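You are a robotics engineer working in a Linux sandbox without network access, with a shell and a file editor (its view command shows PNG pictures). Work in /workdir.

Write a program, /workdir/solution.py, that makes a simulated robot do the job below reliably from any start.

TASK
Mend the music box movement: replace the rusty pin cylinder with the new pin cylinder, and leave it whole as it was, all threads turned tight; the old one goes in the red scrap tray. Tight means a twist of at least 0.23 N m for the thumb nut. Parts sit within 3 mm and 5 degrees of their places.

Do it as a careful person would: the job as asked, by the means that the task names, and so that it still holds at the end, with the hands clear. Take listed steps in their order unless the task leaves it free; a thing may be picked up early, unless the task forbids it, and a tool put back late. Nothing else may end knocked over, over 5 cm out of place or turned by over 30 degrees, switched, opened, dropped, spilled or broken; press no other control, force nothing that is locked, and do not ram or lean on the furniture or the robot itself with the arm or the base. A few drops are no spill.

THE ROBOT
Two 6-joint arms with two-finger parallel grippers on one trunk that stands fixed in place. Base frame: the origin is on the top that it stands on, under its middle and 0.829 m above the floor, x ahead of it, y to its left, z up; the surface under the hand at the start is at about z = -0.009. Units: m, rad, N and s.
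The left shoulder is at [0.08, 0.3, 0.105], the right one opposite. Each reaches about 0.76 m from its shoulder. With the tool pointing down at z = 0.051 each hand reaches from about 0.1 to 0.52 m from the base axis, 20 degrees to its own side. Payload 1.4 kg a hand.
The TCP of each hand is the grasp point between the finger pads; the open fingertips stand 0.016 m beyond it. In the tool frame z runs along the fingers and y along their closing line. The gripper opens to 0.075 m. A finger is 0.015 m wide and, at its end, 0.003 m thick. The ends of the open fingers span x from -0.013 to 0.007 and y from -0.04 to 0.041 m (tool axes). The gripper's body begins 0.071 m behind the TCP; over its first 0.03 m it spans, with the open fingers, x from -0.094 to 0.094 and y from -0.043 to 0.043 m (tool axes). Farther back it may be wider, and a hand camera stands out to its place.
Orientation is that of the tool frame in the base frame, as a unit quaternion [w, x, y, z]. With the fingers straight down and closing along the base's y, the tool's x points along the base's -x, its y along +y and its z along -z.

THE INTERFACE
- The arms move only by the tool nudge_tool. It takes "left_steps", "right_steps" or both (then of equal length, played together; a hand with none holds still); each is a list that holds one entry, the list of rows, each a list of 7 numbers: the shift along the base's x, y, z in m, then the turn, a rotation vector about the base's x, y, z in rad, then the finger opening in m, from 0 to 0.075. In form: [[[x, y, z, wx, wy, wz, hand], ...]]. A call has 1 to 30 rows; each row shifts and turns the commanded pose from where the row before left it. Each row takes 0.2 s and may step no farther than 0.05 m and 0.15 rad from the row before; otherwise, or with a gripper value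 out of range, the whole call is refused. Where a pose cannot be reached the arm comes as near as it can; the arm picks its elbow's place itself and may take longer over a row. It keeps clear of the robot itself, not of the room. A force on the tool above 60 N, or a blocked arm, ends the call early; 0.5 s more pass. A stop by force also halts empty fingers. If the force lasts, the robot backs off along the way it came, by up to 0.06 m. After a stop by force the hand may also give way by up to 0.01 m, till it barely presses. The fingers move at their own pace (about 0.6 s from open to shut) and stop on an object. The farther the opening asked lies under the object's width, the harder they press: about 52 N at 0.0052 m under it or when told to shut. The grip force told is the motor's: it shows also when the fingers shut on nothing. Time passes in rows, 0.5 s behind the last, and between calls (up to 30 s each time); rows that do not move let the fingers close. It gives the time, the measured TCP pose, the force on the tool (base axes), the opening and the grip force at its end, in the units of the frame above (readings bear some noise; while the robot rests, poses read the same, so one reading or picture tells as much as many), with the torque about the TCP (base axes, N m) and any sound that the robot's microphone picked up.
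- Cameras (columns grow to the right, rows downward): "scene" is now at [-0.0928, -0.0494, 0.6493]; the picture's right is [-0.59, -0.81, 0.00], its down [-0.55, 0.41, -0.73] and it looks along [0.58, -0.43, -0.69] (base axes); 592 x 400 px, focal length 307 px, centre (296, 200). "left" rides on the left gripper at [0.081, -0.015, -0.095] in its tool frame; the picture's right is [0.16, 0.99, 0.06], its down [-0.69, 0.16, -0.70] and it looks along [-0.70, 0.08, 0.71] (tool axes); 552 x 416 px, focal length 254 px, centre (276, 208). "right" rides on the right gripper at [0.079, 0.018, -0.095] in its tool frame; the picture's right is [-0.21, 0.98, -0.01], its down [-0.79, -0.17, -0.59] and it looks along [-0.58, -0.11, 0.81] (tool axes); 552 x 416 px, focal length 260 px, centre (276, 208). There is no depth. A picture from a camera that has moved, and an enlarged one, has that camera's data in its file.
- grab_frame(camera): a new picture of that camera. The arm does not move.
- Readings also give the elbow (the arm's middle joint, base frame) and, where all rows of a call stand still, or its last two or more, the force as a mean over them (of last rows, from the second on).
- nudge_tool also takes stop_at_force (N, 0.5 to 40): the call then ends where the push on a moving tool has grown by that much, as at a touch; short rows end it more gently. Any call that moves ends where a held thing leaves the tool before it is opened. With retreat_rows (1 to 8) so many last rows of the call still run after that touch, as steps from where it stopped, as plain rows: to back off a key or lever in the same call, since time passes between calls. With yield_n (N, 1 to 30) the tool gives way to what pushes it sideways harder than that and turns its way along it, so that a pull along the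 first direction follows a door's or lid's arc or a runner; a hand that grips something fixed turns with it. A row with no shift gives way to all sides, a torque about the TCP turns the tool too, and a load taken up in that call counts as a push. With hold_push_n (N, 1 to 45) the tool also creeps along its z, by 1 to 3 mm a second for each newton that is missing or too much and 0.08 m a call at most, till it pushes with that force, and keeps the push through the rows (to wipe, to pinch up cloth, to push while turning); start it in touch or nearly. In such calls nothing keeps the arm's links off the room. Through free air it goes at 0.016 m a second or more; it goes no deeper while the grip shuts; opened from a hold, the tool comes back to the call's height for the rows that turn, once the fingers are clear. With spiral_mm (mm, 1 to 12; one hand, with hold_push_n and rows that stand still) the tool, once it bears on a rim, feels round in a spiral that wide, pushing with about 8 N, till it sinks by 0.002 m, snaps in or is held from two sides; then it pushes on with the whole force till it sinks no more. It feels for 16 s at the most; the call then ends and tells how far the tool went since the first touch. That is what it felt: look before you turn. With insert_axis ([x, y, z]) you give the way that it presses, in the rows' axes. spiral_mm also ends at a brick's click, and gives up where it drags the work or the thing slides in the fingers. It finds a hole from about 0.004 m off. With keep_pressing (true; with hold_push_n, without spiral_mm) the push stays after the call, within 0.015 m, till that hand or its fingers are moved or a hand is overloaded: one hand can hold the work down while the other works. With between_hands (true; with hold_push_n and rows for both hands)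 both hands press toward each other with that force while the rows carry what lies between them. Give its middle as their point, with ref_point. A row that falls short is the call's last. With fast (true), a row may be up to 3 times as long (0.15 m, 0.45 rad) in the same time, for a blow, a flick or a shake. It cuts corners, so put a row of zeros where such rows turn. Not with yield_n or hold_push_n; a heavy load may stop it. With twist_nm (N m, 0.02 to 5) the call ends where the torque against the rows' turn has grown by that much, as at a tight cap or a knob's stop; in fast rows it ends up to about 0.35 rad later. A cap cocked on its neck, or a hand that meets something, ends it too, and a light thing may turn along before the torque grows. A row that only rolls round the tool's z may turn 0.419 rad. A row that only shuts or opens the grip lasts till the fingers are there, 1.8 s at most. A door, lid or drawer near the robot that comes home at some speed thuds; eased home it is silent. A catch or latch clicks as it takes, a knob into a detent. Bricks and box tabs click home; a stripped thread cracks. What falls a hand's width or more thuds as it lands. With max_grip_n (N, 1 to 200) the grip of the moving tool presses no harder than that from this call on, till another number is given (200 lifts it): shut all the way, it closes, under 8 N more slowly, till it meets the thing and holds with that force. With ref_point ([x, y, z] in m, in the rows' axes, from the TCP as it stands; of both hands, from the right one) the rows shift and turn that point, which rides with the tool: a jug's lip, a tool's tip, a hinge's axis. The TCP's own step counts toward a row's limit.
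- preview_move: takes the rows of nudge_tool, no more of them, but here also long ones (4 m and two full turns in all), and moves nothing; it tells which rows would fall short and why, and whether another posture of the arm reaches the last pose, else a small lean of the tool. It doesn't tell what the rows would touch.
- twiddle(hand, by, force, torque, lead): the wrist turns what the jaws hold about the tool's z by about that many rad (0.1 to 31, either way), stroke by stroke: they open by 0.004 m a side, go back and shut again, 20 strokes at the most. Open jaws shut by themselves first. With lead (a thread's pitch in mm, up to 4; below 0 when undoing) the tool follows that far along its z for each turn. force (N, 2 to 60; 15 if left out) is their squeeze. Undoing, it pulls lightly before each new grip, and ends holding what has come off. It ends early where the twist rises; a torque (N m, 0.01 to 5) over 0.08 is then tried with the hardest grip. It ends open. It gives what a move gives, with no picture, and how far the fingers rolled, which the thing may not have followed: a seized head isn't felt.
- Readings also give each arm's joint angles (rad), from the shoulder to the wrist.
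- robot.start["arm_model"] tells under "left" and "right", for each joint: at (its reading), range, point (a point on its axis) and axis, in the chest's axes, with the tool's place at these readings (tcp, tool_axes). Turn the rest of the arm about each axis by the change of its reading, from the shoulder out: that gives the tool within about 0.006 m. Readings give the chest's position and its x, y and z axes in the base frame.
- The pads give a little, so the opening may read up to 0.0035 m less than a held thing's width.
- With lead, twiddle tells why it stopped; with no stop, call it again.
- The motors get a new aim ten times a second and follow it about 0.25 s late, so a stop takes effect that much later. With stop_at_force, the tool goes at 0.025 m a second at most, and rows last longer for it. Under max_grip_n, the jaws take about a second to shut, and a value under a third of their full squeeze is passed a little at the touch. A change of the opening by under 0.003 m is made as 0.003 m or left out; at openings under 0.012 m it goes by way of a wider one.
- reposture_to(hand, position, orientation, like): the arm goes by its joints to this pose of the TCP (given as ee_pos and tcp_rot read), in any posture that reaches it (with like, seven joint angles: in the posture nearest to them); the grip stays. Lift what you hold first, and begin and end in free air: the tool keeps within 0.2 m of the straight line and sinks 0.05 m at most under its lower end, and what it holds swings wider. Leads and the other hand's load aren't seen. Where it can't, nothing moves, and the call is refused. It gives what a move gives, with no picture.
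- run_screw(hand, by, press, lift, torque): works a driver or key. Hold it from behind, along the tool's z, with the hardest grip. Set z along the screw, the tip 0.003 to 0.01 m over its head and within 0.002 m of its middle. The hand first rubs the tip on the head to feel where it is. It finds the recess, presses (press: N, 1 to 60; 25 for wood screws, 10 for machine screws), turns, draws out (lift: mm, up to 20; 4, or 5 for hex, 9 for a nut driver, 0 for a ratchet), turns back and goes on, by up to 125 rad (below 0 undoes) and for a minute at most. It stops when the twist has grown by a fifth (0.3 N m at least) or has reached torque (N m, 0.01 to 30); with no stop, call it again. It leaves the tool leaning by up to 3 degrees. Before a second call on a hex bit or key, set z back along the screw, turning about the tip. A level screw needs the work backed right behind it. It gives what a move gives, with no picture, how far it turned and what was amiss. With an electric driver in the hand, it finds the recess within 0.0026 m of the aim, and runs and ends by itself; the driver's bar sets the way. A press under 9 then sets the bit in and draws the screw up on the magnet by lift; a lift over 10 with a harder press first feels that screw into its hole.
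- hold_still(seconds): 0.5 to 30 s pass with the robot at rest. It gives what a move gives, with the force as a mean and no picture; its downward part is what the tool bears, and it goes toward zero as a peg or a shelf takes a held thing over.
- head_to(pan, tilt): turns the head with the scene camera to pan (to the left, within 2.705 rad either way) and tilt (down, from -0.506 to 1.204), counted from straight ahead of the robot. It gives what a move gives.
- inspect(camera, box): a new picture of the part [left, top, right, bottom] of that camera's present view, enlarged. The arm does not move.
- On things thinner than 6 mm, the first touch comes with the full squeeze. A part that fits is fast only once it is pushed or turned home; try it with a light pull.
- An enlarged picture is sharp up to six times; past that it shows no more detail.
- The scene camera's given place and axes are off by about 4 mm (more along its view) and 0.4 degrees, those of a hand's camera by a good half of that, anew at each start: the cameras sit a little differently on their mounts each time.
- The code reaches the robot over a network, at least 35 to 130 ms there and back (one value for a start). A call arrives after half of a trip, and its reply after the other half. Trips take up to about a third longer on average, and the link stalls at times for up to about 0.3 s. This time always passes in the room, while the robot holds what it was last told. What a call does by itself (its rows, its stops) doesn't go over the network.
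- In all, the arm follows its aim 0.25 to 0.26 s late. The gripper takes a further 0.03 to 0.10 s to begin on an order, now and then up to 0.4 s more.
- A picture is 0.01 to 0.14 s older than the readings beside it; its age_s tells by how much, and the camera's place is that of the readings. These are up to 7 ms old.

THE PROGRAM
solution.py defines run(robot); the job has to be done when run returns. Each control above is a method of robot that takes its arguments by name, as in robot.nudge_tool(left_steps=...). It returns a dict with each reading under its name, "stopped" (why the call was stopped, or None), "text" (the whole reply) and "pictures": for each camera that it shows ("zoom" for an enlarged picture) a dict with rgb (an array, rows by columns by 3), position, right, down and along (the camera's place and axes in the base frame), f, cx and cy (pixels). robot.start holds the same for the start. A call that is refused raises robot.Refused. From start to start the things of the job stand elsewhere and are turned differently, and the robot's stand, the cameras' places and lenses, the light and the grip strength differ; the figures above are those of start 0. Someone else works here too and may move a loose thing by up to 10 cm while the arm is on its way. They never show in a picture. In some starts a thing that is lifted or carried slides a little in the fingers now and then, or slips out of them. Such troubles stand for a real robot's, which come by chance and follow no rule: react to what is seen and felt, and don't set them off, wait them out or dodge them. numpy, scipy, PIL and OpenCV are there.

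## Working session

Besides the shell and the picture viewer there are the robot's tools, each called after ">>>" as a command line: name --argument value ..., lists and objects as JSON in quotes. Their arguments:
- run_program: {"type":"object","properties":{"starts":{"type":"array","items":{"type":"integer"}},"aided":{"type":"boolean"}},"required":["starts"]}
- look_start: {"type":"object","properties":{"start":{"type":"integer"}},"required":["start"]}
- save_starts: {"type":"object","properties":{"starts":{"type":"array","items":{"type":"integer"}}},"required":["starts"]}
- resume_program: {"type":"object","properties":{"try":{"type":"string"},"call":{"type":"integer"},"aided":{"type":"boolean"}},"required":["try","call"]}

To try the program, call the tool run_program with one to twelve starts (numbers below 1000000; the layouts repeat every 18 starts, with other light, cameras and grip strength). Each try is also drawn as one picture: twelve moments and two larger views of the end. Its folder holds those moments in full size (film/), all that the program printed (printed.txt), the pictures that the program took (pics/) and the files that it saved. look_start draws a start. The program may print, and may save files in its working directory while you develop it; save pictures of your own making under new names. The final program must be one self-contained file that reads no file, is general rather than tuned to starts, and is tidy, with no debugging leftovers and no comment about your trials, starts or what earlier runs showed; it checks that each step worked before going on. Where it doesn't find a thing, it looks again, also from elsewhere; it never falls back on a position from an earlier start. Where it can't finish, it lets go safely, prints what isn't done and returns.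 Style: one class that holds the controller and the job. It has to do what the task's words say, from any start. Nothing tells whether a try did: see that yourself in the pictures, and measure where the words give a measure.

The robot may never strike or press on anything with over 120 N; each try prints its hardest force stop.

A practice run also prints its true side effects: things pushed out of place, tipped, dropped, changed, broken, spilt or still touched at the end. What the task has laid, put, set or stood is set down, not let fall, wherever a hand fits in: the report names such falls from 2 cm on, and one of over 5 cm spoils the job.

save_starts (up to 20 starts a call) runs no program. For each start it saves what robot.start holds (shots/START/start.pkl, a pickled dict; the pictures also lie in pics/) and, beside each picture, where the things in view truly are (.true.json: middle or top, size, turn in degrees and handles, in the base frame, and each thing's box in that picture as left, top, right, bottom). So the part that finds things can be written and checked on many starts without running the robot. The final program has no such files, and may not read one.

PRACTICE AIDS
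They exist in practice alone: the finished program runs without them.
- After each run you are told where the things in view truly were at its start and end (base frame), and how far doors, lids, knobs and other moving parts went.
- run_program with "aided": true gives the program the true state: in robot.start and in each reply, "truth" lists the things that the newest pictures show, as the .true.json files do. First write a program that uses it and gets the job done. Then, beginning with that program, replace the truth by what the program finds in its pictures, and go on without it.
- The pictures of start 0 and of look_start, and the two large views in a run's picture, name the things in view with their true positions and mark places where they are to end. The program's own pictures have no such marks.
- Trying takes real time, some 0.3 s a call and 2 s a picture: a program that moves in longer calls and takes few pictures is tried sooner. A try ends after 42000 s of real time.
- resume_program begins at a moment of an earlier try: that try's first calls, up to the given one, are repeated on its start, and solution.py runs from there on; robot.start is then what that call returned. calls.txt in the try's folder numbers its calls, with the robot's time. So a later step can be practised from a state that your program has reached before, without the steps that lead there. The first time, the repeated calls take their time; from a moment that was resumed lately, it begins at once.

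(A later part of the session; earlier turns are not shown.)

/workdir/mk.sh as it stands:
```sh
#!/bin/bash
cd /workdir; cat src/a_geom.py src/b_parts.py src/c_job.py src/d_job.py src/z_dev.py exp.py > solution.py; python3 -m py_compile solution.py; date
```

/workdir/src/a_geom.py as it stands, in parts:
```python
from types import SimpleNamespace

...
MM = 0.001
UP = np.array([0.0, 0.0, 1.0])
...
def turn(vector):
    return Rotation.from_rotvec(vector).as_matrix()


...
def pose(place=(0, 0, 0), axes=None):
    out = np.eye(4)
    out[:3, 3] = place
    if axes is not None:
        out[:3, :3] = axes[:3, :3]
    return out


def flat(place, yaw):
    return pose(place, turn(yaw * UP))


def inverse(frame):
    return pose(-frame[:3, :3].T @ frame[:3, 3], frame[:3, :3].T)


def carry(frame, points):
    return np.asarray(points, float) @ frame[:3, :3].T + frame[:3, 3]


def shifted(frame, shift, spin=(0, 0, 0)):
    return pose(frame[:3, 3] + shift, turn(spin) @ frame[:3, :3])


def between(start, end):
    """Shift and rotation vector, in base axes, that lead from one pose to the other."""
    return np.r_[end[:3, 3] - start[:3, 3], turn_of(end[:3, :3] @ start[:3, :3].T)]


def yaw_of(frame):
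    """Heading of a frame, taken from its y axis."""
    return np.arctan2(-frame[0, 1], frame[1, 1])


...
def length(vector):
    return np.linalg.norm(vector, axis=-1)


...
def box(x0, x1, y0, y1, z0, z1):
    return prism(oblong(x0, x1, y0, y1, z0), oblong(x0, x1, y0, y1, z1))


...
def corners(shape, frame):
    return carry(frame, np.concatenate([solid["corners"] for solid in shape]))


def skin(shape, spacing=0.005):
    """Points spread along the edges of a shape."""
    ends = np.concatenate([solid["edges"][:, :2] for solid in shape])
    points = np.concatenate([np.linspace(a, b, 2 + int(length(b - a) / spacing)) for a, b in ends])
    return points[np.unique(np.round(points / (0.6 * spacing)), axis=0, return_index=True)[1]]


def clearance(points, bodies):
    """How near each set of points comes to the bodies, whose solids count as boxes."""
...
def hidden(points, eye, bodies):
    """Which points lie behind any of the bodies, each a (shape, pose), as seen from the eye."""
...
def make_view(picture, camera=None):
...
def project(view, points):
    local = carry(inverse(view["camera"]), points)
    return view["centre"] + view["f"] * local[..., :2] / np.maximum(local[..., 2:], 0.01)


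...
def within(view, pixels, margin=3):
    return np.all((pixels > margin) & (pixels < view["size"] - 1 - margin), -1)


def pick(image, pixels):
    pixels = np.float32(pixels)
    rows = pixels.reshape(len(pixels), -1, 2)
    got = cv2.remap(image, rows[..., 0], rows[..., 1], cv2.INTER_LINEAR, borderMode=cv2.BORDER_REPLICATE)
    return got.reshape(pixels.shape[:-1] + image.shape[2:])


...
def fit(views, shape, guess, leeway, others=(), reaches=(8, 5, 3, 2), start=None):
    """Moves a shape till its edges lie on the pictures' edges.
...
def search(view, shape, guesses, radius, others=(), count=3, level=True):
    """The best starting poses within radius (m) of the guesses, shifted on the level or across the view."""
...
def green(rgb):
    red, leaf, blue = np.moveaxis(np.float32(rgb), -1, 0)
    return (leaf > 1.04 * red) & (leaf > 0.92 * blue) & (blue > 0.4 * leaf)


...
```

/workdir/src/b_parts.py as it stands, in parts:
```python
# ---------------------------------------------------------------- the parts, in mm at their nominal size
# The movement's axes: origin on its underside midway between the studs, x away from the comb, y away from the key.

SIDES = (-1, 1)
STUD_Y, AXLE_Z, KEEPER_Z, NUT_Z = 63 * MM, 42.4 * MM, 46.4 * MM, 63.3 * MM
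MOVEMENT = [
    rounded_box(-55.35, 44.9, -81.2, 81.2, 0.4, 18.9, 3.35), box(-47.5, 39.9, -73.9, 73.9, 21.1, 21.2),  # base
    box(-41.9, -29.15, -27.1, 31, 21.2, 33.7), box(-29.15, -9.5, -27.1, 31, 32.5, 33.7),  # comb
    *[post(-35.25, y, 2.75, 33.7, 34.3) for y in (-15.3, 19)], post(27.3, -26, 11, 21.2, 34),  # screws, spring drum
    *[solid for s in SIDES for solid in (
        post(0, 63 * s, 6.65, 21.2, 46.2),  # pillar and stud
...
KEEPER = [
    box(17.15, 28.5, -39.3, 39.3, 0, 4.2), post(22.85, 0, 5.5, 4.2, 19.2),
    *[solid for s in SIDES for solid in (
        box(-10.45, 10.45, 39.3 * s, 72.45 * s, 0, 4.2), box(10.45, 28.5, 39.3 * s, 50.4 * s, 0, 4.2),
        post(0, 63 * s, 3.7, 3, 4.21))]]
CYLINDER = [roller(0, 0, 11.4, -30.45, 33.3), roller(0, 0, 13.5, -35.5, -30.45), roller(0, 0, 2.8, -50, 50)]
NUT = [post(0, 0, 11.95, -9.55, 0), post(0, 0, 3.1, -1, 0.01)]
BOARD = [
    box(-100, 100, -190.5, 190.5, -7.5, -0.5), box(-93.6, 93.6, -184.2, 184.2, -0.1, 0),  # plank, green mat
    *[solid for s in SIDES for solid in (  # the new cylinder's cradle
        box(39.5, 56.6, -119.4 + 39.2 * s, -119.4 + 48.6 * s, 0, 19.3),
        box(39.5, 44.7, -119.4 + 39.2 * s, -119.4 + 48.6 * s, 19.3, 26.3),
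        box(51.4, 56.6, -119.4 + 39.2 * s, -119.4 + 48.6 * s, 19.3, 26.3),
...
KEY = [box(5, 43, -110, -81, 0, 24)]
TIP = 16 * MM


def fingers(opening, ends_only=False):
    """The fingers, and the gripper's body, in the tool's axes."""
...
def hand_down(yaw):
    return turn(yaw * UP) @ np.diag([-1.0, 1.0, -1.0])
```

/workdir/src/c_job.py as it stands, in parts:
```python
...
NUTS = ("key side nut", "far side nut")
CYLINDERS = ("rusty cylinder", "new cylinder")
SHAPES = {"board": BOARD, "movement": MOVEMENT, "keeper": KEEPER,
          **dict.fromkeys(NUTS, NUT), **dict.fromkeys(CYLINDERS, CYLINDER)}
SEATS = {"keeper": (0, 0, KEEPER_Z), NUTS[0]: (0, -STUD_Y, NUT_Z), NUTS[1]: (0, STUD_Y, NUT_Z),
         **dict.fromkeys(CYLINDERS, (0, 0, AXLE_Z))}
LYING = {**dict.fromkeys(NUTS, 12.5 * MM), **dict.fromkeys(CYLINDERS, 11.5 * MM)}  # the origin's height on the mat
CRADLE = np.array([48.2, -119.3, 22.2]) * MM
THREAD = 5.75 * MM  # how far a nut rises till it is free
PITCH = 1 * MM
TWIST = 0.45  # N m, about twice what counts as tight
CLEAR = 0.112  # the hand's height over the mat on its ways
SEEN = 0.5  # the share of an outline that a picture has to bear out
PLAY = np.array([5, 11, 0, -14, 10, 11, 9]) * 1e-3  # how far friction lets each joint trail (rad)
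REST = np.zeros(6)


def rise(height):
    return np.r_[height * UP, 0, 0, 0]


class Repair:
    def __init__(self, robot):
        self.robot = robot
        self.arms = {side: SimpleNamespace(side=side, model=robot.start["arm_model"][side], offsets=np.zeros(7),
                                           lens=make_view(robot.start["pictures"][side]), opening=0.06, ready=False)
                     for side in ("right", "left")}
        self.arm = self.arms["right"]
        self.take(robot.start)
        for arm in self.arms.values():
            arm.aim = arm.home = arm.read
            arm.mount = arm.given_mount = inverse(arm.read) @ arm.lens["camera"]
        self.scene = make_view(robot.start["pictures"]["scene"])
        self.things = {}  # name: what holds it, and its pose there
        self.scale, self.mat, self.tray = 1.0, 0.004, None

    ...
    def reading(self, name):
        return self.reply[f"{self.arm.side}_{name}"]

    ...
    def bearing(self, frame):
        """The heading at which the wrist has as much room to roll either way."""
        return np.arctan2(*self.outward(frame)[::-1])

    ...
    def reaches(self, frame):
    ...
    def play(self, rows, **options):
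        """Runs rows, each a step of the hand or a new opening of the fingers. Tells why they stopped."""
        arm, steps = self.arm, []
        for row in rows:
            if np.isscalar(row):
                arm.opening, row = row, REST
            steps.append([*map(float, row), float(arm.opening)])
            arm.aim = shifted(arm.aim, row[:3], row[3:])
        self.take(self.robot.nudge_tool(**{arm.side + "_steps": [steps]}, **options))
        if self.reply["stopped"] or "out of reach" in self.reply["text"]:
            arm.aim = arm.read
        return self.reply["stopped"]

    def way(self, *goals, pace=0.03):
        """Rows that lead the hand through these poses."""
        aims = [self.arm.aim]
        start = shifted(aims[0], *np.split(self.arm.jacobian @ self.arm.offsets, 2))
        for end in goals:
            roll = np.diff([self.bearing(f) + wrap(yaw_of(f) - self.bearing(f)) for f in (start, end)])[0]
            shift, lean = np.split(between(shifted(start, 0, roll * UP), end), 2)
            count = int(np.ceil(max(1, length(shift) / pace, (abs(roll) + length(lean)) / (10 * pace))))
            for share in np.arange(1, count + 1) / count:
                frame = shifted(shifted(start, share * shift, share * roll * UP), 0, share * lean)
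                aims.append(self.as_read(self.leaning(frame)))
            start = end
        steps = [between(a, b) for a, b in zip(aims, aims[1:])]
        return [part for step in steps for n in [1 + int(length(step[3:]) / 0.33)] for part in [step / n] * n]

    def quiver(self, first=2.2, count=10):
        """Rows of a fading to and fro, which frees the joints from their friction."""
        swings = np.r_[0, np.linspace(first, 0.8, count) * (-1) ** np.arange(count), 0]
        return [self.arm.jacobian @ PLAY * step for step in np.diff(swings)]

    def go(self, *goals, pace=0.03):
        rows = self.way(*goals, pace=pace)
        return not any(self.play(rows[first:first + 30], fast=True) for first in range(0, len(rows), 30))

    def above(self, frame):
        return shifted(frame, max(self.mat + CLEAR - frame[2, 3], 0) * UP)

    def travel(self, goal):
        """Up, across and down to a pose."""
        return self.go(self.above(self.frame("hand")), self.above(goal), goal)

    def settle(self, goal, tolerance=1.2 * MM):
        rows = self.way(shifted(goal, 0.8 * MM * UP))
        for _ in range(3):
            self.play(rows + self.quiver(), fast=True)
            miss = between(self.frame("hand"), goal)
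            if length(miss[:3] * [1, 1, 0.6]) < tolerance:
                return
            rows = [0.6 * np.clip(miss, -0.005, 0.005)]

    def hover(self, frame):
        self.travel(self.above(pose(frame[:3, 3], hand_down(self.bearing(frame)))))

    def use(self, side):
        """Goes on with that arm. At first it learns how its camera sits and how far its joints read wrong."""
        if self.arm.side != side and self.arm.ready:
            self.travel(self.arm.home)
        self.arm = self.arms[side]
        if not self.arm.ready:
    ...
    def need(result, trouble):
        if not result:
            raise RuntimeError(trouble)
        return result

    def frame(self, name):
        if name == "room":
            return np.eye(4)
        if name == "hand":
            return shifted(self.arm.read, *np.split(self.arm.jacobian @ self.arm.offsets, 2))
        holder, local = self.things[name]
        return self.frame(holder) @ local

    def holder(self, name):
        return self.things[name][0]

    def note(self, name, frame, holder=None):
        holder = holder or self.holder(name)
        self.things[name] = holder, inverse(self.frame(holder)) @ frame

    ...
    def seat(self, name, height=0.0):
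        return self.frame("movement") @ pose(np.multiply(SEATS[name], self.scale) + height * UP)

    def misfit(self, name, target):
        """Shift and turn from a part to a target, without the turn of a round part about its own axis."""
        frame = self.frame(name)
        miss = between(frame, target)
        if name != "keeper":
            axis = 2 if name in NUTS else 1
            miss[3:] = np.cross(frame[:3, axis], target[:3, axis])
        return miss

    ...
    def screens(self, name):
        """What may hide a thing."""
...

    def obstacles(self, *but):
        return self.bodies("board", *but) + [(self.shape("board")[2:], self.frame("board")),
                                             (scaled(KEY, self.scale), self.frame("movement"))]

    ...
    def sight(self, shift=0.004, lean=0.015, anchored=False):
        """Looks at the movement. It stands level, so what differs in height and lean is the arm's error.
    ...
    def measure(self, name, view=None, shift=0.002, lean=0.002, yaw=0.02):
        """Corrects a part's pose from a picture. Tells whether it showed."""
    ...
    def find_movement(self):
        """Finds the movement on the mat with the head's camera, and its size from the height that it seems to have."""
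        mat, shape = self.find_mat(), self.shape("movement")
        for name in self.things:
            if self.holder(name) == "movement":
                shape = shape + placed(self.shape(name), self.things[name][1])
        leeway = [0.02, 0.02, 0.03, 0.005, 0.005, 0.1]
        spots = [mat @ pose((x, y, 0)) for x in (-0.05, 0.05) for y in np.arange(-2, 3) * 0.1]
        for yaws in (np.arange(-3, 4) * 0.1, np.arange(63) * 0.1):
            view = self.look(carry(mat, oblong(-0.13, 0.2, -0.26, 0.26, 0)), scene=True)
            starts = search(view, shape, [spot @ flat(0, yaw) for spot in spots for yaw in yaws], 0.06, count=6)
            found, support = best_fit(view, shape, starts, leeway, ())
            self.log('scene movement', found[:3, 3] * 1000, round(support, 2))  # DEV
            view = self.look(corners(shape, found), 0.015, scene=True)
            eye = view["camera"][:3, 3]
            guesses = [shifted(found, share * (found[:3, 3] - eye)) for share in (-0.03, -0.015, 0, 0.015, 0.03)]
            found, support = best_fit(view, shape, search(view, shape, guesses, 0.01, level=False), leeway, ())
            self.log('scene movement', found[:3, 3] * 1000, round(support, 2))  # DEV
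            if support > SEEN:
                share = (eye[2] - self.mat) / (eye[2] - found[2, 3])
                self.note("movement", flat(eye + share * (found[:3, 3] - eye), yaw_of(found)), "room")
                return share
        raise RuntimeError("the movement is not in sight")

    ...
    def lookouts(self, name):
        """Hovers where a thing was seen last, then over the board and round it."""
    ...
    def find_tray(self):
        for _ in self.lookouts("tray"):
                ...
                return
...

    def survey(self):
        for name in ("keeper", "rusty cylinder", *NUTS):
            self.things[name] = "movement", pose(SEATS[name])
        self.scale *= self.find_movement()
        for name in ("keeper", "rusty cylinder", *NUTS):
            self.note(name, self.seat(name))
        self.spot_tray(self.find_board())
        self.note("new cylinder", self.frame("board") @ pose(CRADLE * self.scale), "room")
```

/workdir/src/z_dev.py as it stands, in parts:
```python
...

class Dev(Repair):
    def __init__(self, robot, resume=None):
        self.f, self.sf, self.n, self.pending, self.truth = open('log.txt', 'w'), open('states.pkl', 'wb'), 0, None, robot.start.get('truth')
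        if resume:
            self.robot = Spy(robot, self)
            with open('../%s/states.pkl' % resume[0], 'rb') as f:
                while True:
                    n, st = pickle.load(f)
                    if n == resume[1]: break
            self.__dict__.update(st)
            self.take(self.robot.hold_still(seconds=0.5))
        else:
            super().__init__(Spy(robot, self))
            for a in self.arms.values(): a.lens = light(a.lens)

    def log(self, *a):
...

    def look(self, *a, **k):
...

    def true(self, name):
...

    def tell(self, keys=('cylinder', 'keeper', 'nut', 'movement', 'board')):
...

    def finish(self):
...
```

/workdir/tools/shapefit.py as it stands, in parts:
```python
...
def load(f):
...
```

```bash
cd /workdir && ./lg 014_start4 | tail -22 | cut -c1-260; awk '/^def run/,0' runs/015_start4/solution.py; ./lg 015_start4 | cut -c1-220 | head -30
```

```text
 #77 twist_nm=0.15 r=[0 0 -5] [5.9 1.8 -200.4] n11 op0.0 -> t155.9(12) [370.8 -172 77.6] [-0.6 -0.2 -73.9] F [4.0 -0.4 2.4] Mz 0.05 op 22.5 35.6 
 #78 r=[0 0 4.5] [-5.9 -1.8 200.4] n11 op38.0 -> t158.9(4) [373.4 -169.7 80.1] [0.7 -2.7 124.9] F [2.7 1.8 -0.4] Mz -0.05 op 38.5 0.1 
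 #79 twist_nm=0.15 r=[0 0 -5] [5.9 1.8 -200.4] n11 op0.0 -> t162.7(10) [374.4 -170.4 77.4] [-0.5 -0.6 -74.1] F [6.6 1.2 2.8] Mz 0.05 op 22.7 36.2 
 #80 r=[0 0 4.5] [-5.9 -1.8 200.4] n11 op38.0 -> t165.7(4) [373.1 -169.8 79.6] [1 -2.6 125.1] F [1.2 -0.2 -0.1] Mz -0.06 op 37.7 0.1 
 #81 twist_nm=0.15 r=[0 0 -5] [5.9 1.8 -200.4] n11 op0.0 -> t169.9(10) [372.2 -171.3 76.9] [-0.6 -0.1 -73.6] F [1.8 -0.3 2.6] Mz 0.07 op 22.7 36.1 
 #82 r=[0 0 4.5] [-5.9 -1.8 200.4] n11 op38.0 -> t172.9(4) [372.3 -170.3 79.1] [0.9 -2.5 124.9] F [4.6 2.8 1.1] Mz -0.07 op 37.8 0.1 
 #83 twist_nm=0.15 r=[0 0 -5] [5.9 1.8 -200.4] n11 op0.0 -> t176.9(12) [371 -170.3 76.3] [-0.7 0.2 -73.7] F [4.8 0.5 3.0] Mz 0.07 op 22.2 34.9 
 #84 r=[0 0 4.5] [-5.9 -1.8 200.4] n11 op38.0 -> t180.0(5) [372.4 -169.5 77.7] [1 -2.7 125.4] F [0.2 0.7 0.0] Mz -0.08 op 38.2 0.0 
 #85 twist_nm=0.15 r=[0 0 -5] [5.9 1.8 -200.4] n11 op0.0 -> t184.2(12) [373 -169.5 75.1] [-0.1 -0.2 -73.7] F [2.6 -0.1 2.5] Mz 0.09 op 22.7 35.5 
 #86 r=[0 0 4.5] [-5.9 -1.8 200.4] n11 op38.0 -> t187.3(4) [372.3 -169.8 76.4] [0.8 -2.7 125.2] F [4.5 3.4 0.8] Mz -0.08 op 37.8 0.0 
 #87 look right
measure nutR [0.33 -0.83 -1.33] [0 0 0] 0.65 in hand [-1.2 -3.64 5.66]
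TRUE thumb nut [355 -49 61] y94.0 t0; thumb nut [374 -173 60] y-141.0 t0;
 #88 twist_nm=0.15 r=[0 0 -5] [5.9 1.8 -200.4] n11 op0.0 -> t191.2(10) [373.5 -169.4 73.8] [0 -0.4 -73.7] F [3.3 -0.2 1.9] Mz 0.08 op 22.7 35.5 
 #89 r=[0 0 4.5] [-5.9 -1.8 200.4] n11 op38.0 -> t194.2(4) [372.2 -169.9 77.3] [0.8 -2.7 124.9] F [5.5 2.9 1.6] Mz -0.03 op 37.8 0.0 
 #90 look right
measure nutR [0.76 -0.03 -1.32] [0 0 0] 0.69 in hand [-0.6 -4.25 7.59]
TRUE thumb nut [356 -50 61] y94.0 t0; thumb nut [375 -174 60] y19.0 t0;
 #91 twist_nm=0.15 r=[0 0 -5] [5.9 1.8 -200.4] n11 op0.0 -> t197.4(8) [373.1 -171 75] [-0.5 -3.7 54.9] F [1.2 0.8 0.6] Mz -0.12 op 22.2 35.0 stopped in row 6 (right hand): the torque grew by the amount asked; the commanded pose is now the measured one ['stoppe
 #92 look right
measure nutR [-2.2 -3.9 -1.29] [0 0 0] 0.54 in hand [-0.26 0.02 6.71]
TRUE thumb nut [355 -51 61] y93.0 t0; thumb nut [373 -175 59] y-52.0 t0;
def run(robot):
    j=Dev(robot,('014_start4',90)); f=open('t.txt','w')
    up=lambda h: np.r_[0,0,h,0,0,0]
    def rep(tag):
        r=j.reply; n=j.true('thumb nut')[0]
        print(tag,'aim %.1f read %.1f'%(np.degrees(yaw_of(j.aim)),np.degrees(yaw_of(j.read))),'q7',r['right_joint angles'][6],'Mz',r['right_moment'][2],'F',np.round(r['right_ft_force']).astype(int),'nut',n['yaw'],'mv',[t['yaw'] for t in j.true('bearing keeper')],r['right_grip_force'],(r['stopped'] or '')[:20],[l for l in r['text'].split('\n') if 'sound' in l or 'crack' in l] or '',file=f,flush=True)
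    d=j.at['nutR'][:3,3]-j.tool()[:3,3]; d[2]=0
    j.play([(np.r_[d*0.7,0,0,0],0.038)]+j.shake(),fast=True)
    ax=j.aim[:3,2]; roll=lambda a: np.r_[0,0,0,ax*np.radians(a)]
    j.play([(Z,0),(up(-.008),0)],max_grip_n=200); rep('grip')
    for i in range(4): j.play([(roll(5),0)]*2); rep('free')
    for i in range(26):
        j.play([(roll(3),0)]); rep('step')
        if abs(j.reply['right_moment'][2])>0.3 and j.reply['right_ft_force'][2]<25: j.play([(up(-.004),0)])
    j.finish()
 #91 hold_still seconds=0.5 -> t195.4(1) [372.1 -170 77.1] [0.8 -2.7 125.1] F [3.1 1.9 0.5] Mz 0.0 op 37.8 0.1 
 #92 fast=True r=[2.6 2 0] [0 0 0] n12 op38.0 -> t198.3(4) [372.9 -166.8 76.8] [1.4 -2.6 126] F [0.1 -0.5 0.5] Mz 0.03 op 37.8 0.0 
 #93 max_grip_n=200 r=[0 0 -8] [0 0 0] n2 op0.0 -> t199.5(3) [373.7 -166.6 76.4] [1.6 -2.7 125.9] F [3.2 1.7 5.5] Mz -0.01 op 22.1 59.1 
 #94 r=[0 0 0] [0.4 0.2 -10] n2 op0.0 -> t200.5(3) [373.3 -166.9 76.6] [1.5 -3.5 117.2] F [-2.3 -1.5 1.6] Mz 0.06 op 22.1 59.0 
 #95 r=[0 0 0] [0.4 0.2 -10] n2 op0.0 -> t201.5(3) [373.8 -166.8 76.2] [1.3 -3.5 106.8] F [-0.5 0.2 2.3] Mz 0.07 op 22.1 59.4 
 #96 r=[0 0 0] [0.4 0.2 -10] n2 op0.0 -> t202.5(3) [374 -166.8 76] [1.1 -3.7 97.3] F [-0.3 -1.5 3.2] Mz 0.11 op 22.1 59.8 
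 #97 r=[0 0 0] [0.4 0.2 -10] n2 op0.0 -> t203.4(3) [374.7 -167.1 75.9] [0.8 -3.5 87.2] F [-2.2 -2.2 0.7] Mz 0.07 op 22.1 58.7 
 #98 r=[0 0 0] [0.1 0.1 -3] n1 op0.0 -> t204.2(2) [374.7 -167.6 75.7] [0.8 -3.6 84.1] F [-2.9 -1.0 1.1] Mz 0.1 op 22.1 59.1 
 #99 r=[0 0 0] [0.1 0.1 -3] n1 op0.0 -> t205.0(2) [374.7 -167.2 75.6] [0.8 -3.6 81] F [0.1 -2.2 1.5] Mz 0.06 op 22.1 58.4 
 #100 r=[0 0 0] [0.1 0.1 -3] n1 op0.0 -> t205.8(2) [374.8 -167.5 75.5] [0.8 -3.5 78.2] F [-1.6 -1.6 1.8] Mz 0.06 op 22.1 59.5 
 #101 r=[0 0 0] [0.1 0.1 -3] n1 op0.0 -> t206.6(2) [374.9 -167.8 75.5] [0.8 -3.6 75.2] F [-1.4 -1.4 1.9] Mz 0.09 op 22.1 59.2 
 #102 r=[0 0 0] [0.1 0.1 -3] n1 op0.0 -> t207.3(2) [374.8 -167.8 75.4] [0.8 -3.6 72.3] F [-1.1 -2.1 1.2] Mz 0.08 op 22.1 58.7 
 #103 r=[0 0 0] [0.1 0.1 -3] n1 op0.0 -> t208.1(2) [374.9 -167.9 75.3] [0.6 -3.7 69.4] F [-1.3 -1.3 0.6] Mz 0.11 op 22.1 59.0 
 #104 r=[0 0 0] [0.1 0.1 -3] n1 op0.0 -> t208.9(2) [375 -168.1 75.2] [0.6 -3.7 66.4] F [-1.7 -1.1 1.8] Mz 0.12 op 22.1 59.1 
 #105 r=[0 0 0] [0.1 0.1 -3] n1 op0.0 -> t209.7(3) [375.1 -168.6 75] [0.7 -3.6 63.5] F [-1.1 -1.5 1.7] Mz 0.11 op 22.1 58.9 
 #106 r=[0 0 0] [0.1 0.1 -3] n1 op0.0 -> t210.5(2) [375.1 -168.7 74.9] [0.6 -3.5 60.8] F [-0.7 -1.9 1.0] Mz 0.18 op 22.1 59.1 
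 #107 r=[0 0 0] [0.1 0.1 -3] n1 op0.0 -> t211.3(2) [374.4 -169.2 74.5] [0.6 -3.4 57.9] F [-2.2 -3.0 1.0] Mz 0.24 op 22.1 58.9 
 #108 r=[0 0 0] [0.1 0.1 -3] n1 op0.0 -> t212.0(2) [374 -169.7 74.7] [0.5 -3.4 55.3] F [-2.6 -2.0 0.6] Mz 0.25 op 22.1 58.4 
 #109 r=[0 0 0] [0.1 0.1 -3] n1 op0.0 -> t212.8(2) [374 -169.7 74.6] [0.3 -3.3 52.5] F [0.5 -1.0 3.1] Mz 0.27 op 22.1 58.8 
 #110 r=[0 0 0] [0.1 0.1 -3] n1 op0.0 -> t213.6(2) [373.9 -170 74.5] [0.3 -3.1 49.7] F [-1.9 -2.1 1.1] Mz 0.3 op 22.1 59.0 
 #111 r=[0 0 0] [0.1 0.1 -3] n1 op0.0 -> t214.4(2) [373.7 -170.3 74.3] [0.4 -3.2 46.7] F [-3.8 -2.8 -0.5] Mz 0.36 op 22.1 59.0 
 #112 r=[0 0 -4] [0 0 0] n1 op0.0 -> t215.2(2) [373.8 -170.1 74.1] [0.3 -3.3 46.3] F [-1.2 -1.9 2.3] Mz 0.26 op 22.1 58.9 
 #113 r=[0 0 0] [0.1 0.1 -3] n1 op0.0 -> t215.9(2) [373.6 -170.5 74] [0.2 -3.1 43.9] F [-1.1 -2.6 3.3] Mz 0.4 op 22.1 58.8 
 #114 r=[0 0 -4] [0 0 0] n1 op0.0 -> t216.7(3) [373.4 -170.5 73.9] [0.2 -3.3 43.6] F [0.2 0.0 7.0] Mz 0.34 op 22.1 58.4 
 #115 r=[0 0 0] [0.1 0.1 -3] n1 op0.0 -> t217.5(2) [373.2 -170.9 73.9] [0.2 -3.2 41.4] F [-1.4 -1.7 6.0] Mz 0.44 op 22.1 58.9 
 #116 r=[0 0 -4] [0 0 0] n1 op0.0 -> t218.3(2) [373.2 -170.9 73.8] [0.2 -3.2 41] F [-0.7 -0.1 7.8] Mz 0.41 op 22.1 58.8 
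 #117 r=[0 0 0] [0.1 0.1 -3] n1 op0.0 -> t219.1(2) [373.1 -171.1 73.6] [0.2 -3.3 38.4] F [-0.3 -0.8 7.6] Mz 0.46 op 22.1 59.1 
 #118 r=[0 0 -4] [0 0 0] n1 op0.0 -> t219.9(3) [372.9 -170.8 73.4] [0.2 -3.4 38] F [2.1 -0.3 11.3] Mz 0.38 op 22.1 58.7 
 #119 r=[0 0 0] [0.1 0.1 -3] n1 op0.0 -> t220.7(2) [372.9 -171.1 73.4] [0.3 -3.4 35.9] F [3.2 0.1 12.3] Mz 0.52 op 22.1 58.6 
 #120 r=[0 0 -4] [0 0 0] n1 op0.0 -> t221.4(3) [372.9 -171.1 73.3] [0.2 -3.4 35.3] F [3.9 0.4 14.0] Mz 0.46 op 22.1 58.7 
```

```bash
cd /workdir && python3 - <<'EOF'
s=open('src/c_job.py').read()
a=s.index('SHAPES = {'); b=s.index('CLEAR = ')
s=s[:a]+'''SHAPES = {"board": BOARD, "movement": MOVEMENT, "keeper": KEEPER,
          **dict.fromkeys(NUTS, NUT), **dict.fromkeys(CYLINDERS, CYLINDER)}
# seat: its place in the movement; loose: how far over that it rests unscrewed; way_in: the heights at which it is
# checked going in; lying: its height on the mat; tips: where the fingertips go; width: what is then between them.
PARTS = {
    "keeper": part(seat=(0, 0, 46.4), loose=0, way_in=(21, 10, -3), lying=0, tips=(22.85, 0, 8.2), width=11),
    **{name: part(seat=(0, 63 * side, 63.3), loose=5.75, way_in=(17, 2.5), lying=12.5, tips=(0, 0, -8), width=23.9)
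       for name, side in zip(NUTS, SIDES)},
    **{name: part(seat=(0, 0, 42.4), loose=0, way_in=(11, -3), lying=12.3, tips=(0, 0, -5.5), width=22.8)
       for name in CYLINDERS}}
CRADLE = np.array([48.2, -119.3, 22.2]) * MM
PITCH = 1 * MM / (2 * np.pi)  # the threads' rise for each radian
TWIST = 0.42  # N m over the twist of a free nut, well beyond what counts as tight
'''+s[b:]
s=s.replace("np.multiply(SEATS[name], self.scale) + height * UP","PARTS[name].seat * self.scale + height * UP").replace("pose(SEATS[name])","pose(PARTS[name].seat)")
s=s.replace('''offsets=np.zeros(7),
                                           lens=make_view(robot.start["pictures"][side]), opening=0.06, ready=False)''','''offsets=np.zeros(7),
                                           lens=make_view(robot.start["pictures"][side]), opening=0.06,
                                           sag=rise(0.8 * MM), ready=False)''')
a=s.index('    def settle('); b=s.index('    def hover(')
s=s[:a]+'''    def settle(self, goal, tolerance=1.2 * MM):
        """Brings the hand to rest at a pose, learning how far it sags from its aim."""
        arm, limit = self.arm, np.repeat([0.003, 0.02], 3)
        for _ in range(3):
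            self.play(self.way(shifted(goal, *np.split(arm.sag, 2))) + self.quiver(), fast=True)
            miss = between(self.frame("hand"), goal)
            arm.sag = np.clip(arm.sag + 0.6 * miss, -limit, limit)
            self.log('settle', miss[:3] * 1000, np.degrees(miss[3:]))  # DEV
            if length(miss[:3] * [1, 1, 0.5]) < tolerance:
                return

    def glide(self, height):
        """Straight up or down, slowly, and quivering so that the hand keeps to the line."""
        rows = self.way(shifted(self.frame("aim"), height * UP), pace=0.002) + [REST] * 2
        self.play(np.add(rows, self.quiver(1.0, len(rows) - 1)), fast=True)

'''+s[b:]
s=s.replace('''        aims = [self.arm.aim]
        start = shifted(aims[0], *np.split(self.arm.jacobian @ self.arm.offsets, 2))
''','''        aims, start = [self.arm.aim], self.frame("aim")
''')
s=s.replace('''        if name == "hand":
            return shifted(self.arm.read, *np.split(self.arm.jacobian @ self.arm.offsets, 2))
''','''        if name in ("hand", "aim"):
            told = self.arm.read if name == "hand" else self.arm.aim
            return shifted(told, *np.split(self.arm.jacobian @ self.arm.offsets, 2))
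''')
s=s.replace('''            arm.aim = arm.read
        return self.reply["stopped"]
''','''            arm.aim = arm.read
        for name in self.held():
            if self.reading("opening") < 0.5 * PARTS[name].width:
                self.note(name, self.frame(name), "room")
                raise LookupError(f"the {name} slipped out of the fingers")
        return self.reply["stopped"]
''')
s=s.replace('''    def note(self, name, frame, holder=None):''','''    def held(self):
        return [name for name in self.things if self.holder(name) == "hand"]

    def note(self, name, frame, holder=None):''')
s=s.replace('''    def misfit(self, name, target):''','''    def level(self, name):
        frame = self.frame(name)
        return flat(frame[:3, 3], yaw_of(frame))

    def height(self, name):
        """How far a part is over its seat."""
        return self.frame(name)[2, 3] - self.seat(name)[2, 3]

    def misfit(self, name, target):''')
s=s.replace('''        return self.bodies("board", *but) + [(self.shape("board")[2:], self.frame("board")),''','''        return self.bodies("board", *but) + [(self.shape("board")[2:] + BEHIND, self.frame("board")),''')
open('src/c_job.py','w').write(s)
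s=open('src/b_parts.py').read()
s=s.replace('STUD_Y, AXLE_Z, KEEPER_Z, NUT_Z = 63 * MM, 42.4 * MM, 46.4 * MM, 63.3 * MM\n','')
s=s.replace('''TIP = 16 * MM
''','''BEHIND = [box(135, 400, -400, 400, 0, 100)]  # room left for whatever stands behind the board
TIP = 16 * MM


def part(**measures):
    return SimpleNamespace(**{name: np.multiply(value, MM) for name, value in measures.items()})
''')
open('src/b_parts.py','w').write(s)
EOF
cat > src/d_job.py <<'EOF'

    def find(self, name):
        """Looks for a part that is not where it was: at its seat, in the cradle, and wherever it may lie."""
        self.arm.opening, shape, lying = 0.07, self.shape(name), PARTS[name].lying * self.scale
        yaws = [0] if name in NUTS else np.arange(40) * np.pi / 20
        for spot in self.lookouts(name):
            if length(between(spot, self.frame("movement"))[:2]) < 0.11 and self.sight():
                self.note(name, self.seat(name, PARTS[name].loose / 2), "movement")
                if self.measure(name, lean=0.03):
                    return
            view, others = self.look(), self.screens(name)
            guesses = [flat((spot[0, 3] + x, spot[1, 3] + y, self.mat + lying), yaw)
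                       for x in np.arange(-1.5, 2) * 0.05 for y in np.arange(-2, 3) * 0.05 for yaw in yaws]
            guesses += [self.frame("board") @ flat(CRADLE * self.scale, yaw) for yaw in (0, np.pi) if name in CYLINDERS]
            for guess in search(view, shape, guesses, 0.035, others, 4):
                self.note(name, guess, "room")
                if self.measure(name, shift=0.004, lean=0.03, yaw=0.1):
                    return
        raise RuntimeError(f"the {name} is not in sight")

    def see(self, name, view=None, **leeway):
        if not self.measure(name, view, **leeway):
            raise LookupError(f"the {name} is not where it was")

    def tell_ends(self, name):
        """Makes sure which end of a cylinder has the gear."""
        shape, frame = self.shape(name), self.frame(name)
        view = self.look(corners(shape, frame))
        fits = [fit([view], shape, frame @ flat(0, yaw), np.repeat([0.003, 0.03], 3), self.screens(name))
                for yaw in (0, np.pi)]
        self.log('ends', [round(f[1], 2) for f in fits])  # DEV
        if fits[1][1] > fits[0][1]:
            self.note(name, fits[1][0])
        return fits[1][1] <= fits[0][1]

    # ------------------------------------------------------------ planning

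    def opening(self, name):
        return PARTS[name].width * self.scale + 0.014

    def grip(self, name, yaw, along=0.0, lean=0.0):
        """The hand's pose in a part's axes."""
        tips = PARTS[name].tips * self.scale + (0, along, 0)
        return pose(tips, hand_down(yaw) @ turn((0, -lean, 0))) @ pose(-TIP * UP)

    def best_arm(self, plan, name, *more):
        """Goes on with the arm for which a plan has the most merit, and gives that arm's plan."""
        present, merits = self.arm, {}
        for side, self.arm in self.arms.items():
            merits[side] = plan(name, *more)[0] * (1.5 if self.arm is present else 1)
        self.arm = present
        self.log('merits', name, merits)  # DEV
        if max(merits.values()) <= 0:
            return None
        self.use(max(merits, key=merits.get))
        return plan(name, *more)[1]

    def plan_sweep(self, name):
        """The widest run of headings through which the hand can turn a nut on its stud: its width and its ends."""
        top = self.seat(name, PARTS[name].way_in[0] - 0.003) @ self.grip(name, 0)
        runs = groupby(self.bearing(top) + np.linspace(-2, 2, 21),
                       lambda yaw: self.reaches(pose(top[:3, 3], hand_down(yaw))))
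        widest = max((list(run) for reached, run in runs if reached), key=len, default=[0])
        return widest[-1] - widest[0], (widest[0], widest[-1])

    def plan_grip(self, name, targets=()):
        """The grip with room for the hand from which it can bring a part to one of the targets: its merit, and it."""
        frame, bodies = self.level(name), self.obstacles(name)
        if name in CYLINDERS:
            grips = [self.grip(name, side * np.pi / 2, along, lean)
                     for lean in (0, 0.2) for along in (0, 0.008, -0.008, 0.016) for side in (1, -1)]
        else:
            handy = self.bearing(frame) - yaw_of(frame) if name in NUTS else 0
            grips = [self.grip(name, handy + yaw) for yaw in sorted(np.arange(-4, 5) * 0.4, key=abs)]
        hand, best = skin(fingers(self.opening(name))), (0, None)
        for rank, grip in enumerate(grips):
            gap = clearance(carry(frame @ grip, hand), bodies)
            merit = np.clip(gap / 0.005, -1, 1) + 0.5 - 0.015 * rank
            if merit > best[0] and self.reaches(shifted(frame @ grip, PARTS[name].way_in[0] * UP)) and (
                    not targets or any(self.reaches(target @ grip) for target in targets)):
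                best = merit, grip
        return best

    def plan_fitting(self, name):
        """Like plan_grip, for a part that is to go to its seat."""
        if name not in NUTS:
            return self.plan_grip(name, [self.seat(name, PARTS[name].way_in[0])])
        merit, grip = self.plan_grip(name)
        return merit * self.plan_sweep(name)[0], grip

    def parking(self, name, grip, yaws, view=None):
        """The nearest place on the board with room for a part and the fingers, and where the view shows bare mat."""
        board, bodies = self.frame("board"), self.obstacles(name, *self.held())
        if name in NUTS and self.holder("keeper") == "movement":
            bodies.append((self.shape("keeper"), self.parking("keeper", self.grip("keeper", 0), yaws)))
        if view is not None:
            mat = carry(board, np.mgrid[-80:81:5, -170:171:5, :1].reshape(3, -1).T * MM * self.scale)
            pixels = project(view, mat)
            covered = within(view, pixels) & (pick(cv2.blur(np.float32(green(view["rgb"])), (9, 9)), pixels) < 0.1)
            covered &= ~hidden(mat, view["camera"][:3, 3], self.screens("board") + bodies)
            bodies += [([box(-1, 1, -1, 1, 0, 15)], pose(point)) for point in mat[covered]]
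            self.log('covered', covered.sum())  # DEV
        spots = np.array([flat(carry(board, (x, y, PARTS[name].lying * self.scale)), yaw) for yaw in yaws
                          for x in np.arange(-0.1, 0.09, 0.004) for y in np.arange(-0.17, 0.18, 0.01)])
        own = skin(self.shape(name), 0.01)
        points = np.vstack([own, carry(grip, skin(fingers(self.opening(name), True), 0.01))])
        rim = corners(self.shape("board"), np.eye(4)).max(0)[:2] + 0.014 * (name == "keeper")
        room = np.array([np.min(rim - np.abs(carry(inverse(board) @ spot, own)[:, :2])) for spot in spots])
        detour = 0.02 * length(spots[:, :2, 3] - self.frame(name)[:2, 3])
        best = -np.inf, None
        for index in np.argsort(detour):
            if min(room[index], 0.013) - detour[index] > best[0]:
                gap = min(room[index], 0.013, clearance(carry(spots[index], points), bodies))
                if gap > 0.002 and gap - detour[index] > best[0] and self.reaches(spots[index] @ grip):
                    best = gap - detour[index], spots[index]
                    kept = gap  # DEV
        self.need(best[1] is not None, f"there is no room for the {name} on the board")
        self.log('parking', name, (inverse(board) @ best[1])[:2, 3] * 1000, 'gap %.1f' % (kept * 1000))  # DEV
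        return best[1]

    # ------------------------------------------------------------ handling

    def close_in(self, name, grip, tolerance=1.5 * MM):
        """Centres the open fingers on a part. Gives what is left to correct."""
        for _ in range(4):
            self.see(name)
            goal = self.level(name) @ grip
            miss = between(self.frame("hand"), goal) * [1, 1, 1, 0, 0, 0]
            if length(miss) < tolerance:
                return miss
            self.settle(goal)
        return REST

    def reach(self, name, grip):
        """Brings the open fingers round a part, looking at it on the way."""
        self.arm.opening = self.opening(name)
        self.travel(shifted(self.level(name) @ grip, 0.03 * UP))
        if self.holder(name) == "movement":
            self.see(name, self.sight())
        else:
            self.see(name, shift=0.004, lean=0.02, yaw=0.05)
        over = shifted(self.level(name) @ grip, 0.022 * UP)
        if length(between(self.frame("hand"), over)[:2]) > 0.003:
            self.go(over)
        self.settle(self.level(name) @ grip)

    def lift(self, name):
        self.note(name, self.frame(name), "hand")
        self.glide(PARTS[name].way_in[0] - PARTS[name].loose + 0.002)

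    def pick_up(self, name, grip):
        self.need(grip is not None, f"no hand can take the {name}")
        self.reach(name, grip)
        self.close_in(name, grip)
        self.play([0], max_grip_n=40)
        self.lift(name)
        self.see_held(name)

    def see_held(self, name):
        """Measures how a part sits in the fingers."""
        return self.measure(name, lean=0.03, yaw=0.03) or self.measure(name, shift=0.004, lean=0.15, yaw=0.15)

    def hand_for(self, name, target):
        """The hand's pose that brings the held part to the target. With a nut, the hand takes the target's heading."""
        if name in NUTS:
            target = target @ flat(0, yaw_of(self.frame(name)) - yaw_of(self.frame("hand")))
        return target @ inverse(self.things[name][1])

    def ease(self):
        """A row that takes all push and twist off the hand."""
        return between(self.arm.aim, self.arm.read)

    def let_go(self, name, holder):
        self.note(name, self.frame(name), holder)
        self.play([self.ease(), self.opening(name)], fast=True)
        self.go(shifted(self.frame("aim"), 0.03 * UP), pace=0.012)

    def touch_down(self, depth):
        """Lowers the hand by that much at most, till something bears it."""
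        for _ in range(int(depth / 0.004)):
            if self.ease()[2] > 0.0055:
                return
            self.play([rise(-0.004)])

    def set_down(self, name, target):
        self.travel(self.hand_for(name, shifted(target, 0.016 * UP)))
        self.see_held(name)
        self.go(*(self.hand_for(name, shifted(target, height * UP)) for height in (0.01, -0.006)), pace=0.004)
        self.touch_down(0.02)
        self.let_go(name, "room")
        self.see(name, shift=0.003, lean=0.03, yaw=0.05)

    def park(self, name):
        yaws = [yaw_of(self.frame("movement")), yaw_of(self.frame("board"))]
        grip = self.hand_for(name, np.eye(4))
        if name in CYLINDERS:
            yaws = [self.bearing(self.frame("board")) + end for end in (0, np.pi)]
        self.travel(self.above(self.parking(name, grip, yaws) @ grip))
        self.see_held(name)
        view = self.look()
        self.measure("board", view, shift=0.004)
        self.set_down(name, self.parking(name, grip, yaws, view))

    def line_up(self, name, offset):
        """Holds a part at this offset from its seat."""
        for _ in range(5):
            self.sight()
            self.see_held(name)
            miss = self.misfit(name, self.seat(name) @ offset)
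            self.log('LINE', miss[:3] * 1000, np.degrees(miss[3:]))  # DEV
            if length(miss * [1, 1, 0.2, 0.01, 0.01, 0.05]) < 0.5 * MM:
                return
            self.settle(self.hand_for(name, self.seat(name) @ offset), 0.5 * MM)

    def sinks(self, name):
        """Lowers a part into its seat. Tells whether it went in; if not, it is raised again."""
        way_in = PARTS[name].way_in
        for upper, lower in zip(way_in, way_in[1:]):
            self.glide(lower - upper)
            self.sight()
            self.see_held(name)
            miss = self.misfit(name, self.seat(name))  # DEV
            self.log('SINK', miss[:3] * 1000, np.degrees(miss[3:]))  # DEV
            if self.height(name) > max(lower, PARTS[name].loose) + 2 * MM:
                self.glide(way_in[0] - lower)
                return False
        return True

    def insert(self, name, yaw=0.0):
        over = PARTS[name].way_in[0]
        self.travel(self.hand_for(name, self.seat(name) @ flat((0, 0, over + 0.014), yaw)))
        for x, y in ((0, 0), (0, 0), (1, 0), (-1, 0), (0, 1), (0, -1)):
            self.line_up(name, flat((x * MM, y * MM, over), yaw))
            if self.sinks(name):
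                return
        raise RuntimeError(f"the {name} does not go into its seat")

    def sits(self, name, view=None):
        """Looks whether a part is in its seat."""
        if not self.measure(name, view or self.sight(), lean=0.03):
            return False
        shift, lean = np.split(self.misfit(name, self.seat(name)), 2)
        self.log('SITS', shift * 1000, np.degrees(lean))  # DEV
        return length(shift) < 2.5 * MM and length(lean) < 0.07

    # ------------------------------------------------------------ the threads

    def rolls(self, angle, step=0.41):
        count = int(np.ceil(abs(angle) / step))
        return [np.r_[0, 0, 0, -self.arm.aim[:3, 2] * angle / count]] * count

    def nut_grip(self, name, heading):
        return self.grip(name, heading - yaw_of(self.frame(name)))

    def stroke(self, name, start, end, step=0.41, **options):
        """Turns a nut from one heading of the hand to another, and comes back open.

        Gives the twist at the end, or None if it was stopped.
        """
        miss = self.close_in(name, self.nut_grip(name, start), 2 * MM) if self.arm.opening else REST
        rows = [0, rise(-0.005), *self.rolls(end - start, step), rise(0.005 + (end - start) * PITCH) + 0.7 * miss]
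        if self.play(rows, max_grip_n=40, **options):
            self.play([self.opening(name)])
            return None
        twist = self.reading("moment")[2]
        self.play([self.opening(name), *self.rolls(start - end)])
        return twist

    def bear_down(self, name, heading):
        """Grips a nut hard and presses the movement onto the mat, so that it does not turn along."""
        self.close_in(name, self.nut_grip(name, heading), 1.2 * MM)
        self.play([0, *[rise(-0.006)] * 3], max_grip_n=200)

    def undo(self, name):
        """Unscrews a nut and lifts it off its stud."""
        first, last = self.need(self.best_arm(self.plan_sweep, name), f"no hand can turn the {name}")
        for _ in range(4):
            self.reach(name, self.nut_grip(name, first))
            angle = max(PARTS[name].loose - max(self.height(name) - 0.6 * MM, 0), 0) / PITCH + 2
            if self.height(name) < 1.5 * MM:
                self.bear_down(name, first)
                self.play(self.rolls(0.8, 0.1))
                self.play([rise(0.018), self.opening(name), *self.rolls(-0.8)])
            for _ in range(int(np.ceil(angle / (last - first)))):
                self.stroke(name, first, last)
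            self.close_in(name, self.nut_grip(name, first))
            if self.height(name) > PARTS[name].loose - 1.5 * MM:
                self.play([0, rise(-0.003), *self.rolls((last - first) / 2), rise(0.003)], max_grip_n=40)
                self.lift(name)
                self.sight(lean=0.03)
                self.see_held(name)
                if self.height(name) > PARTS[name].loose + 0.004:
                    return
                self.touch_down(0.025)
                self.let_go(name, "movement")
        raise RuntimeError(f"the {name} does not come off")

    def run_down(self, name, first, last):
        """Screws a nut down till it bears. Gives the twist that turning it freely took."""
        left, twists = min(self.height(name), PARTS[name].loose) / PITCH, [0.08]
        while left > -8 * np.pi:
            left -= last - first
            twist = self.stroke(name, last, first, 0.41 if left > 3 else 0.16, twist_nm=0.15)
            if twist is not None:
                twists.append(twist)
                continue
            self.see(name)
            if self.height(name) < 1.5 * MM:
                return np.median(twists)
            self.settle(self.level(name) @ self.nut_grip(name, last))
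        raise RuntimeError(f"the {name} does not run down its thread")

    def tighten(self, name, first, last, idle):
        """Turns a nut on in small steps till it takes the wanted twist."""
        heading = min(last, (first + last) / 2 + 0.5)
        for _ in range(4):
            self.settle(self.level(name) @ self.nut_grip(name, heading))
            self.bear_down(name, heading)
            for _ in range(14):
                self.play([self.rolls(-0.07)[0] + rise(-0.0012)])
                twist = self.reading("moment")[2] - idle
                if twist > TWIST:
                    break
            self.play([self.ease(), self.opening(name)], fast=True)
            if twist > TWIST:
                return
        raise RuntimeError(f"the {name} does not get tight")

    # ------------------------------------------------------------ the steps

    def take_off(self, name):
        if name in NUTS and self.holder(name) == "movement":
            self.undo(name)
        else:
            self.pick_up(name, self.best_arm(self.plan_grip, name))
        self.park(name)

    def in_tray(self, name):
        return [self.frame("tray") @ flat((0, 0, PARTS[name].lying + 0.004), end) for end in (0, np.pi)]

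    def scrap(self, name):
        if "tray" not in self.things:
            self.find_tray()
        self.pick_up(name, self.best_arm(self.plan_grip, name, self.in_tray(name)))
        self.find_tray()
        places = [place for place in self.in_tray(name) if self.reaches(self.hand_for(name, place))]
        self.set_down(name, self.need(places, "the scrap tray is out of reach")[0])
        self.find_tray()
        if clearance(self.frame(name)[None, :3, 3] - 0.008 * UP, [(self.tray, self.frame("tray"))]) > 0:
            raise LookupError(f"the {name} is not in the tray")

    def fetch(self, name):
        """Picks a part up in a grip that serves at its seat. A cylinder may have to be turned round first."""
        if name in CYLINDERS:
            self.arm.opening = 0.07
            self.hover(self.frame(name))
            self.see(name, shift=0.004, lean=0.02, yaw=0.05)
            self.tell_ends(name)
        grip = self.best_arm(self.plan_fitting, name)
        if grip is None:
            self.take_off(name)
            grip = self.best_arm(self.plan_fitting, name)
        self.pick_up(name, grip)

    def put_in(self, name):
        if self.holder(name) == "movement" and self.sits(name):
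            return
        self.fetch(name)
        self.insert(name)
        self.let_go(name, "movement")
        if not self.sits(name):
            raise LookupError(f"the {name} does not sit right")

    def screw_on(self, name):
        if self.holder(name) == "movement":
            first, last = self.need(self.best_arm(self.plan_sweep, name), f"no hand can turn the {name}")
            self.reach(name, self.nut_grip(name, last))
        else:
            self.fetch(name)
            first, last = self.plan_sweep(name)[1]
            self.insert(name, last - yaw_of(self.frame("movement")))
            self.note(name, self.level(name), "movement")
            self.play([rise(0.003)])
        self.tighten(name, first, last, self.run_down(name, first, last))

    def inspect_work(self, name):
        self.arm.opening = 0.07
        self.hover(self.frame(name))
        view = self.need(self.sight(), "the movement is not in sight")
        for piece in ("new cylinder", "keeper", *NUTS):
            self.need(self.sits(piece, view), f"the {piece} does not seem to sit right")

    def carry_out(self, step, name):
        """Does a step. Where its part gets away, finds that and begins the step anew."""
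        for _ in range(5):
            try:
                return step(name)
            except LookupError as trouble:
                print(f"Looking again: {trouble}.")
                self.log('TROUBLE', traceback.format_exc(limit=-3))  # DEV
                self.find(name)
        raise RuntimeError(f"the {name} keeps getting away")

    def withdraw(self):
        """Sets down what is still held and takes the hand clear."""
        with suppress(RuntimeError, LookupError, self.robot.Refused):
            for name in self.held():
                self.park(name)
        with suppress(LookupError):
            for name in self.held():
                self.touch_down(0.15)
                self.let_go(name, "room")
        self.play([self.ease(), max(self.arm.opening, 0.04)], fast=True)
        self.travel(self.arm.home)

    def work(self):
        steps = [*((self.take_off, name) for name in (*NUTS, "keeper")), (self.scrap, "rusty cylinder"),
                 (self.put_in, "new cylinder"), (self.put_in, "keeper"),
                 *((self.screw_on, name) for name in reversed(NUTS)), (self.inspect_work, "movement")]
        steps = steps[self.done:self.until]  # DEV
        try:
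            if not self.things:  # DEV
                self.survey()  # DEV1
                self.use("right")  # DEV1
            while steps:
                self.mark(*steps[0])  # DEV
                self.carry_out(*steps[0])
                del steps[0]
                self.done += 1  # DEV
            print("The new cylinder is in, the keeper is on, both nuts are tight and the rusty cylinder is in the tray.")
        except (RuntimeError, self.robot.Refused) as trouble:
            left = ", ".join(f"{step.__name__.replace('_', ' ')} the {name}" for step, name in steps)
            print(f"Stopped because {trouble}. Not done: {left}.")
            self.log('TROUBLE', traceback.format_exc(limit=-3))  # DEV
        if self.until is None:  # DEV
            self.withdraw()  # DEV1
EOF
python3 - <<'EOF'
s=open('/workdir/src/a_geom.py').read()
s=s.replace('from types import SimpleNamespace','from contextlib import suppress\nfrom itertools import groupby\nfrom types import SimpleNamespace')
open('/workdir/src/a_geom.py','w').write(s)
s=open('/workdir/src/z_dev.py').read()
s=s.replace('''class Dev(Repair):
''','''class Dev(Repair):
    done, until = 0, None

    def mark(self, step, name):
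        self.tell(('cylinder', 'keeper', 'nut')); self.log('=====', self.done, step.__name__, name, 'after call', self.n)

''')
open('/workdir/src/z_dev.py','w').write(s)
EOF
cat > exp.py <<'EOF'
def run(robot):
    j=Dev(robot)
    try: j.work()
    finally: j.finish()
EOF
./mk.sh; python3 - <<'EOF'
import pickle,json,glob
d=pickle.load(open('/workdir/shots/16/start.pkl','rb')); print(d.keys()); print(glob.glob('/workdir/shots/16/pics/*'))
print(open(glob.glob('/workdir/shots/16/pics/*scene.true.json')[0]).read()[:900])
EOF
```

```text
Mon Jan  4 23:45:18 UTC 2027
dict_keys(['stopped', 'text', 'time', 'left_ee_pos', 'left_tcp_rot', 'left_ft_force', 'left_moment', 'left_opening', 'left_grip_force', 'left_joint angles', 'left_elbow', 'right_ee_pos', 'right_tcp_rot', 'right_ft_force', 'right_moment', 'right_opening', 'right_grip_force', 'right_joint angles', 'right_elbow', 'chest position', 'chest axes', 'head pan, tilt', 'pictures', 'arm_model'])
['/workdir/shots/16/pics/000_scene.png', '/workdir/shots/16/pics/000_left.json', '/workdir/shots/16/pics/000_left.png', '/workdir/shots/16/pics/000_scene.json', '/workdir/shots/16/pics/000_scene.true.json', '/workdir/shots/16/pics/000_right.true.json', '/workdir/shots/16/pics/000_right.png', '/workdir/shots/16/pics/000_left.true.json', '/workdir/shots/16/pics/000_right.json']
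{"time_s": 0.0, "things": [{"name": "new pin cylinder", "centre": [0.42, -0.215, 0.025], "size": [0.098, 0.026, 0.026], "yaw": -79.0, "tilt": 0, "foot_top_z": [0.012, 0.038], "box": [313, 153, 339, 166]}, {"name": "bearing keeper", "centre": [0.387, -0.003, 0.058], "size": [0.142, 0.038, 0.02], "yaw": -86.0, "tilt": 0, "foot_top_z": [0.048, 0.068], "box": [245, 164, 289, 182]}, {"name": "thumb nut", "centre": [0.373, 0.057, 0.06], "size": [0.023, 0.023, 0.012], "yaw": -60.0, "tilt": 0, "foot_top_z": [0.054, 0.066], "box": [243, 172, 251, 180]}, {"name": "thumb nut", "centre": [0.383, -0.065, 0.059], "size": [0.023, 0.023, 0.012], "yaw": 19.0, "tilt": 0, "foot_top_z": [0.053, 0.065], "box": [281, 164, 289, 172]}, {"name": "rusty pin cylinder", "centre": [0.378, -0.004, 0.045], "size": [0.098, 0.026, 0.026], "yaw": -86.0, "tilt": 0, "foot_top_z": [0.032, 0.058], "box": [255, 169, 278, 181]
```

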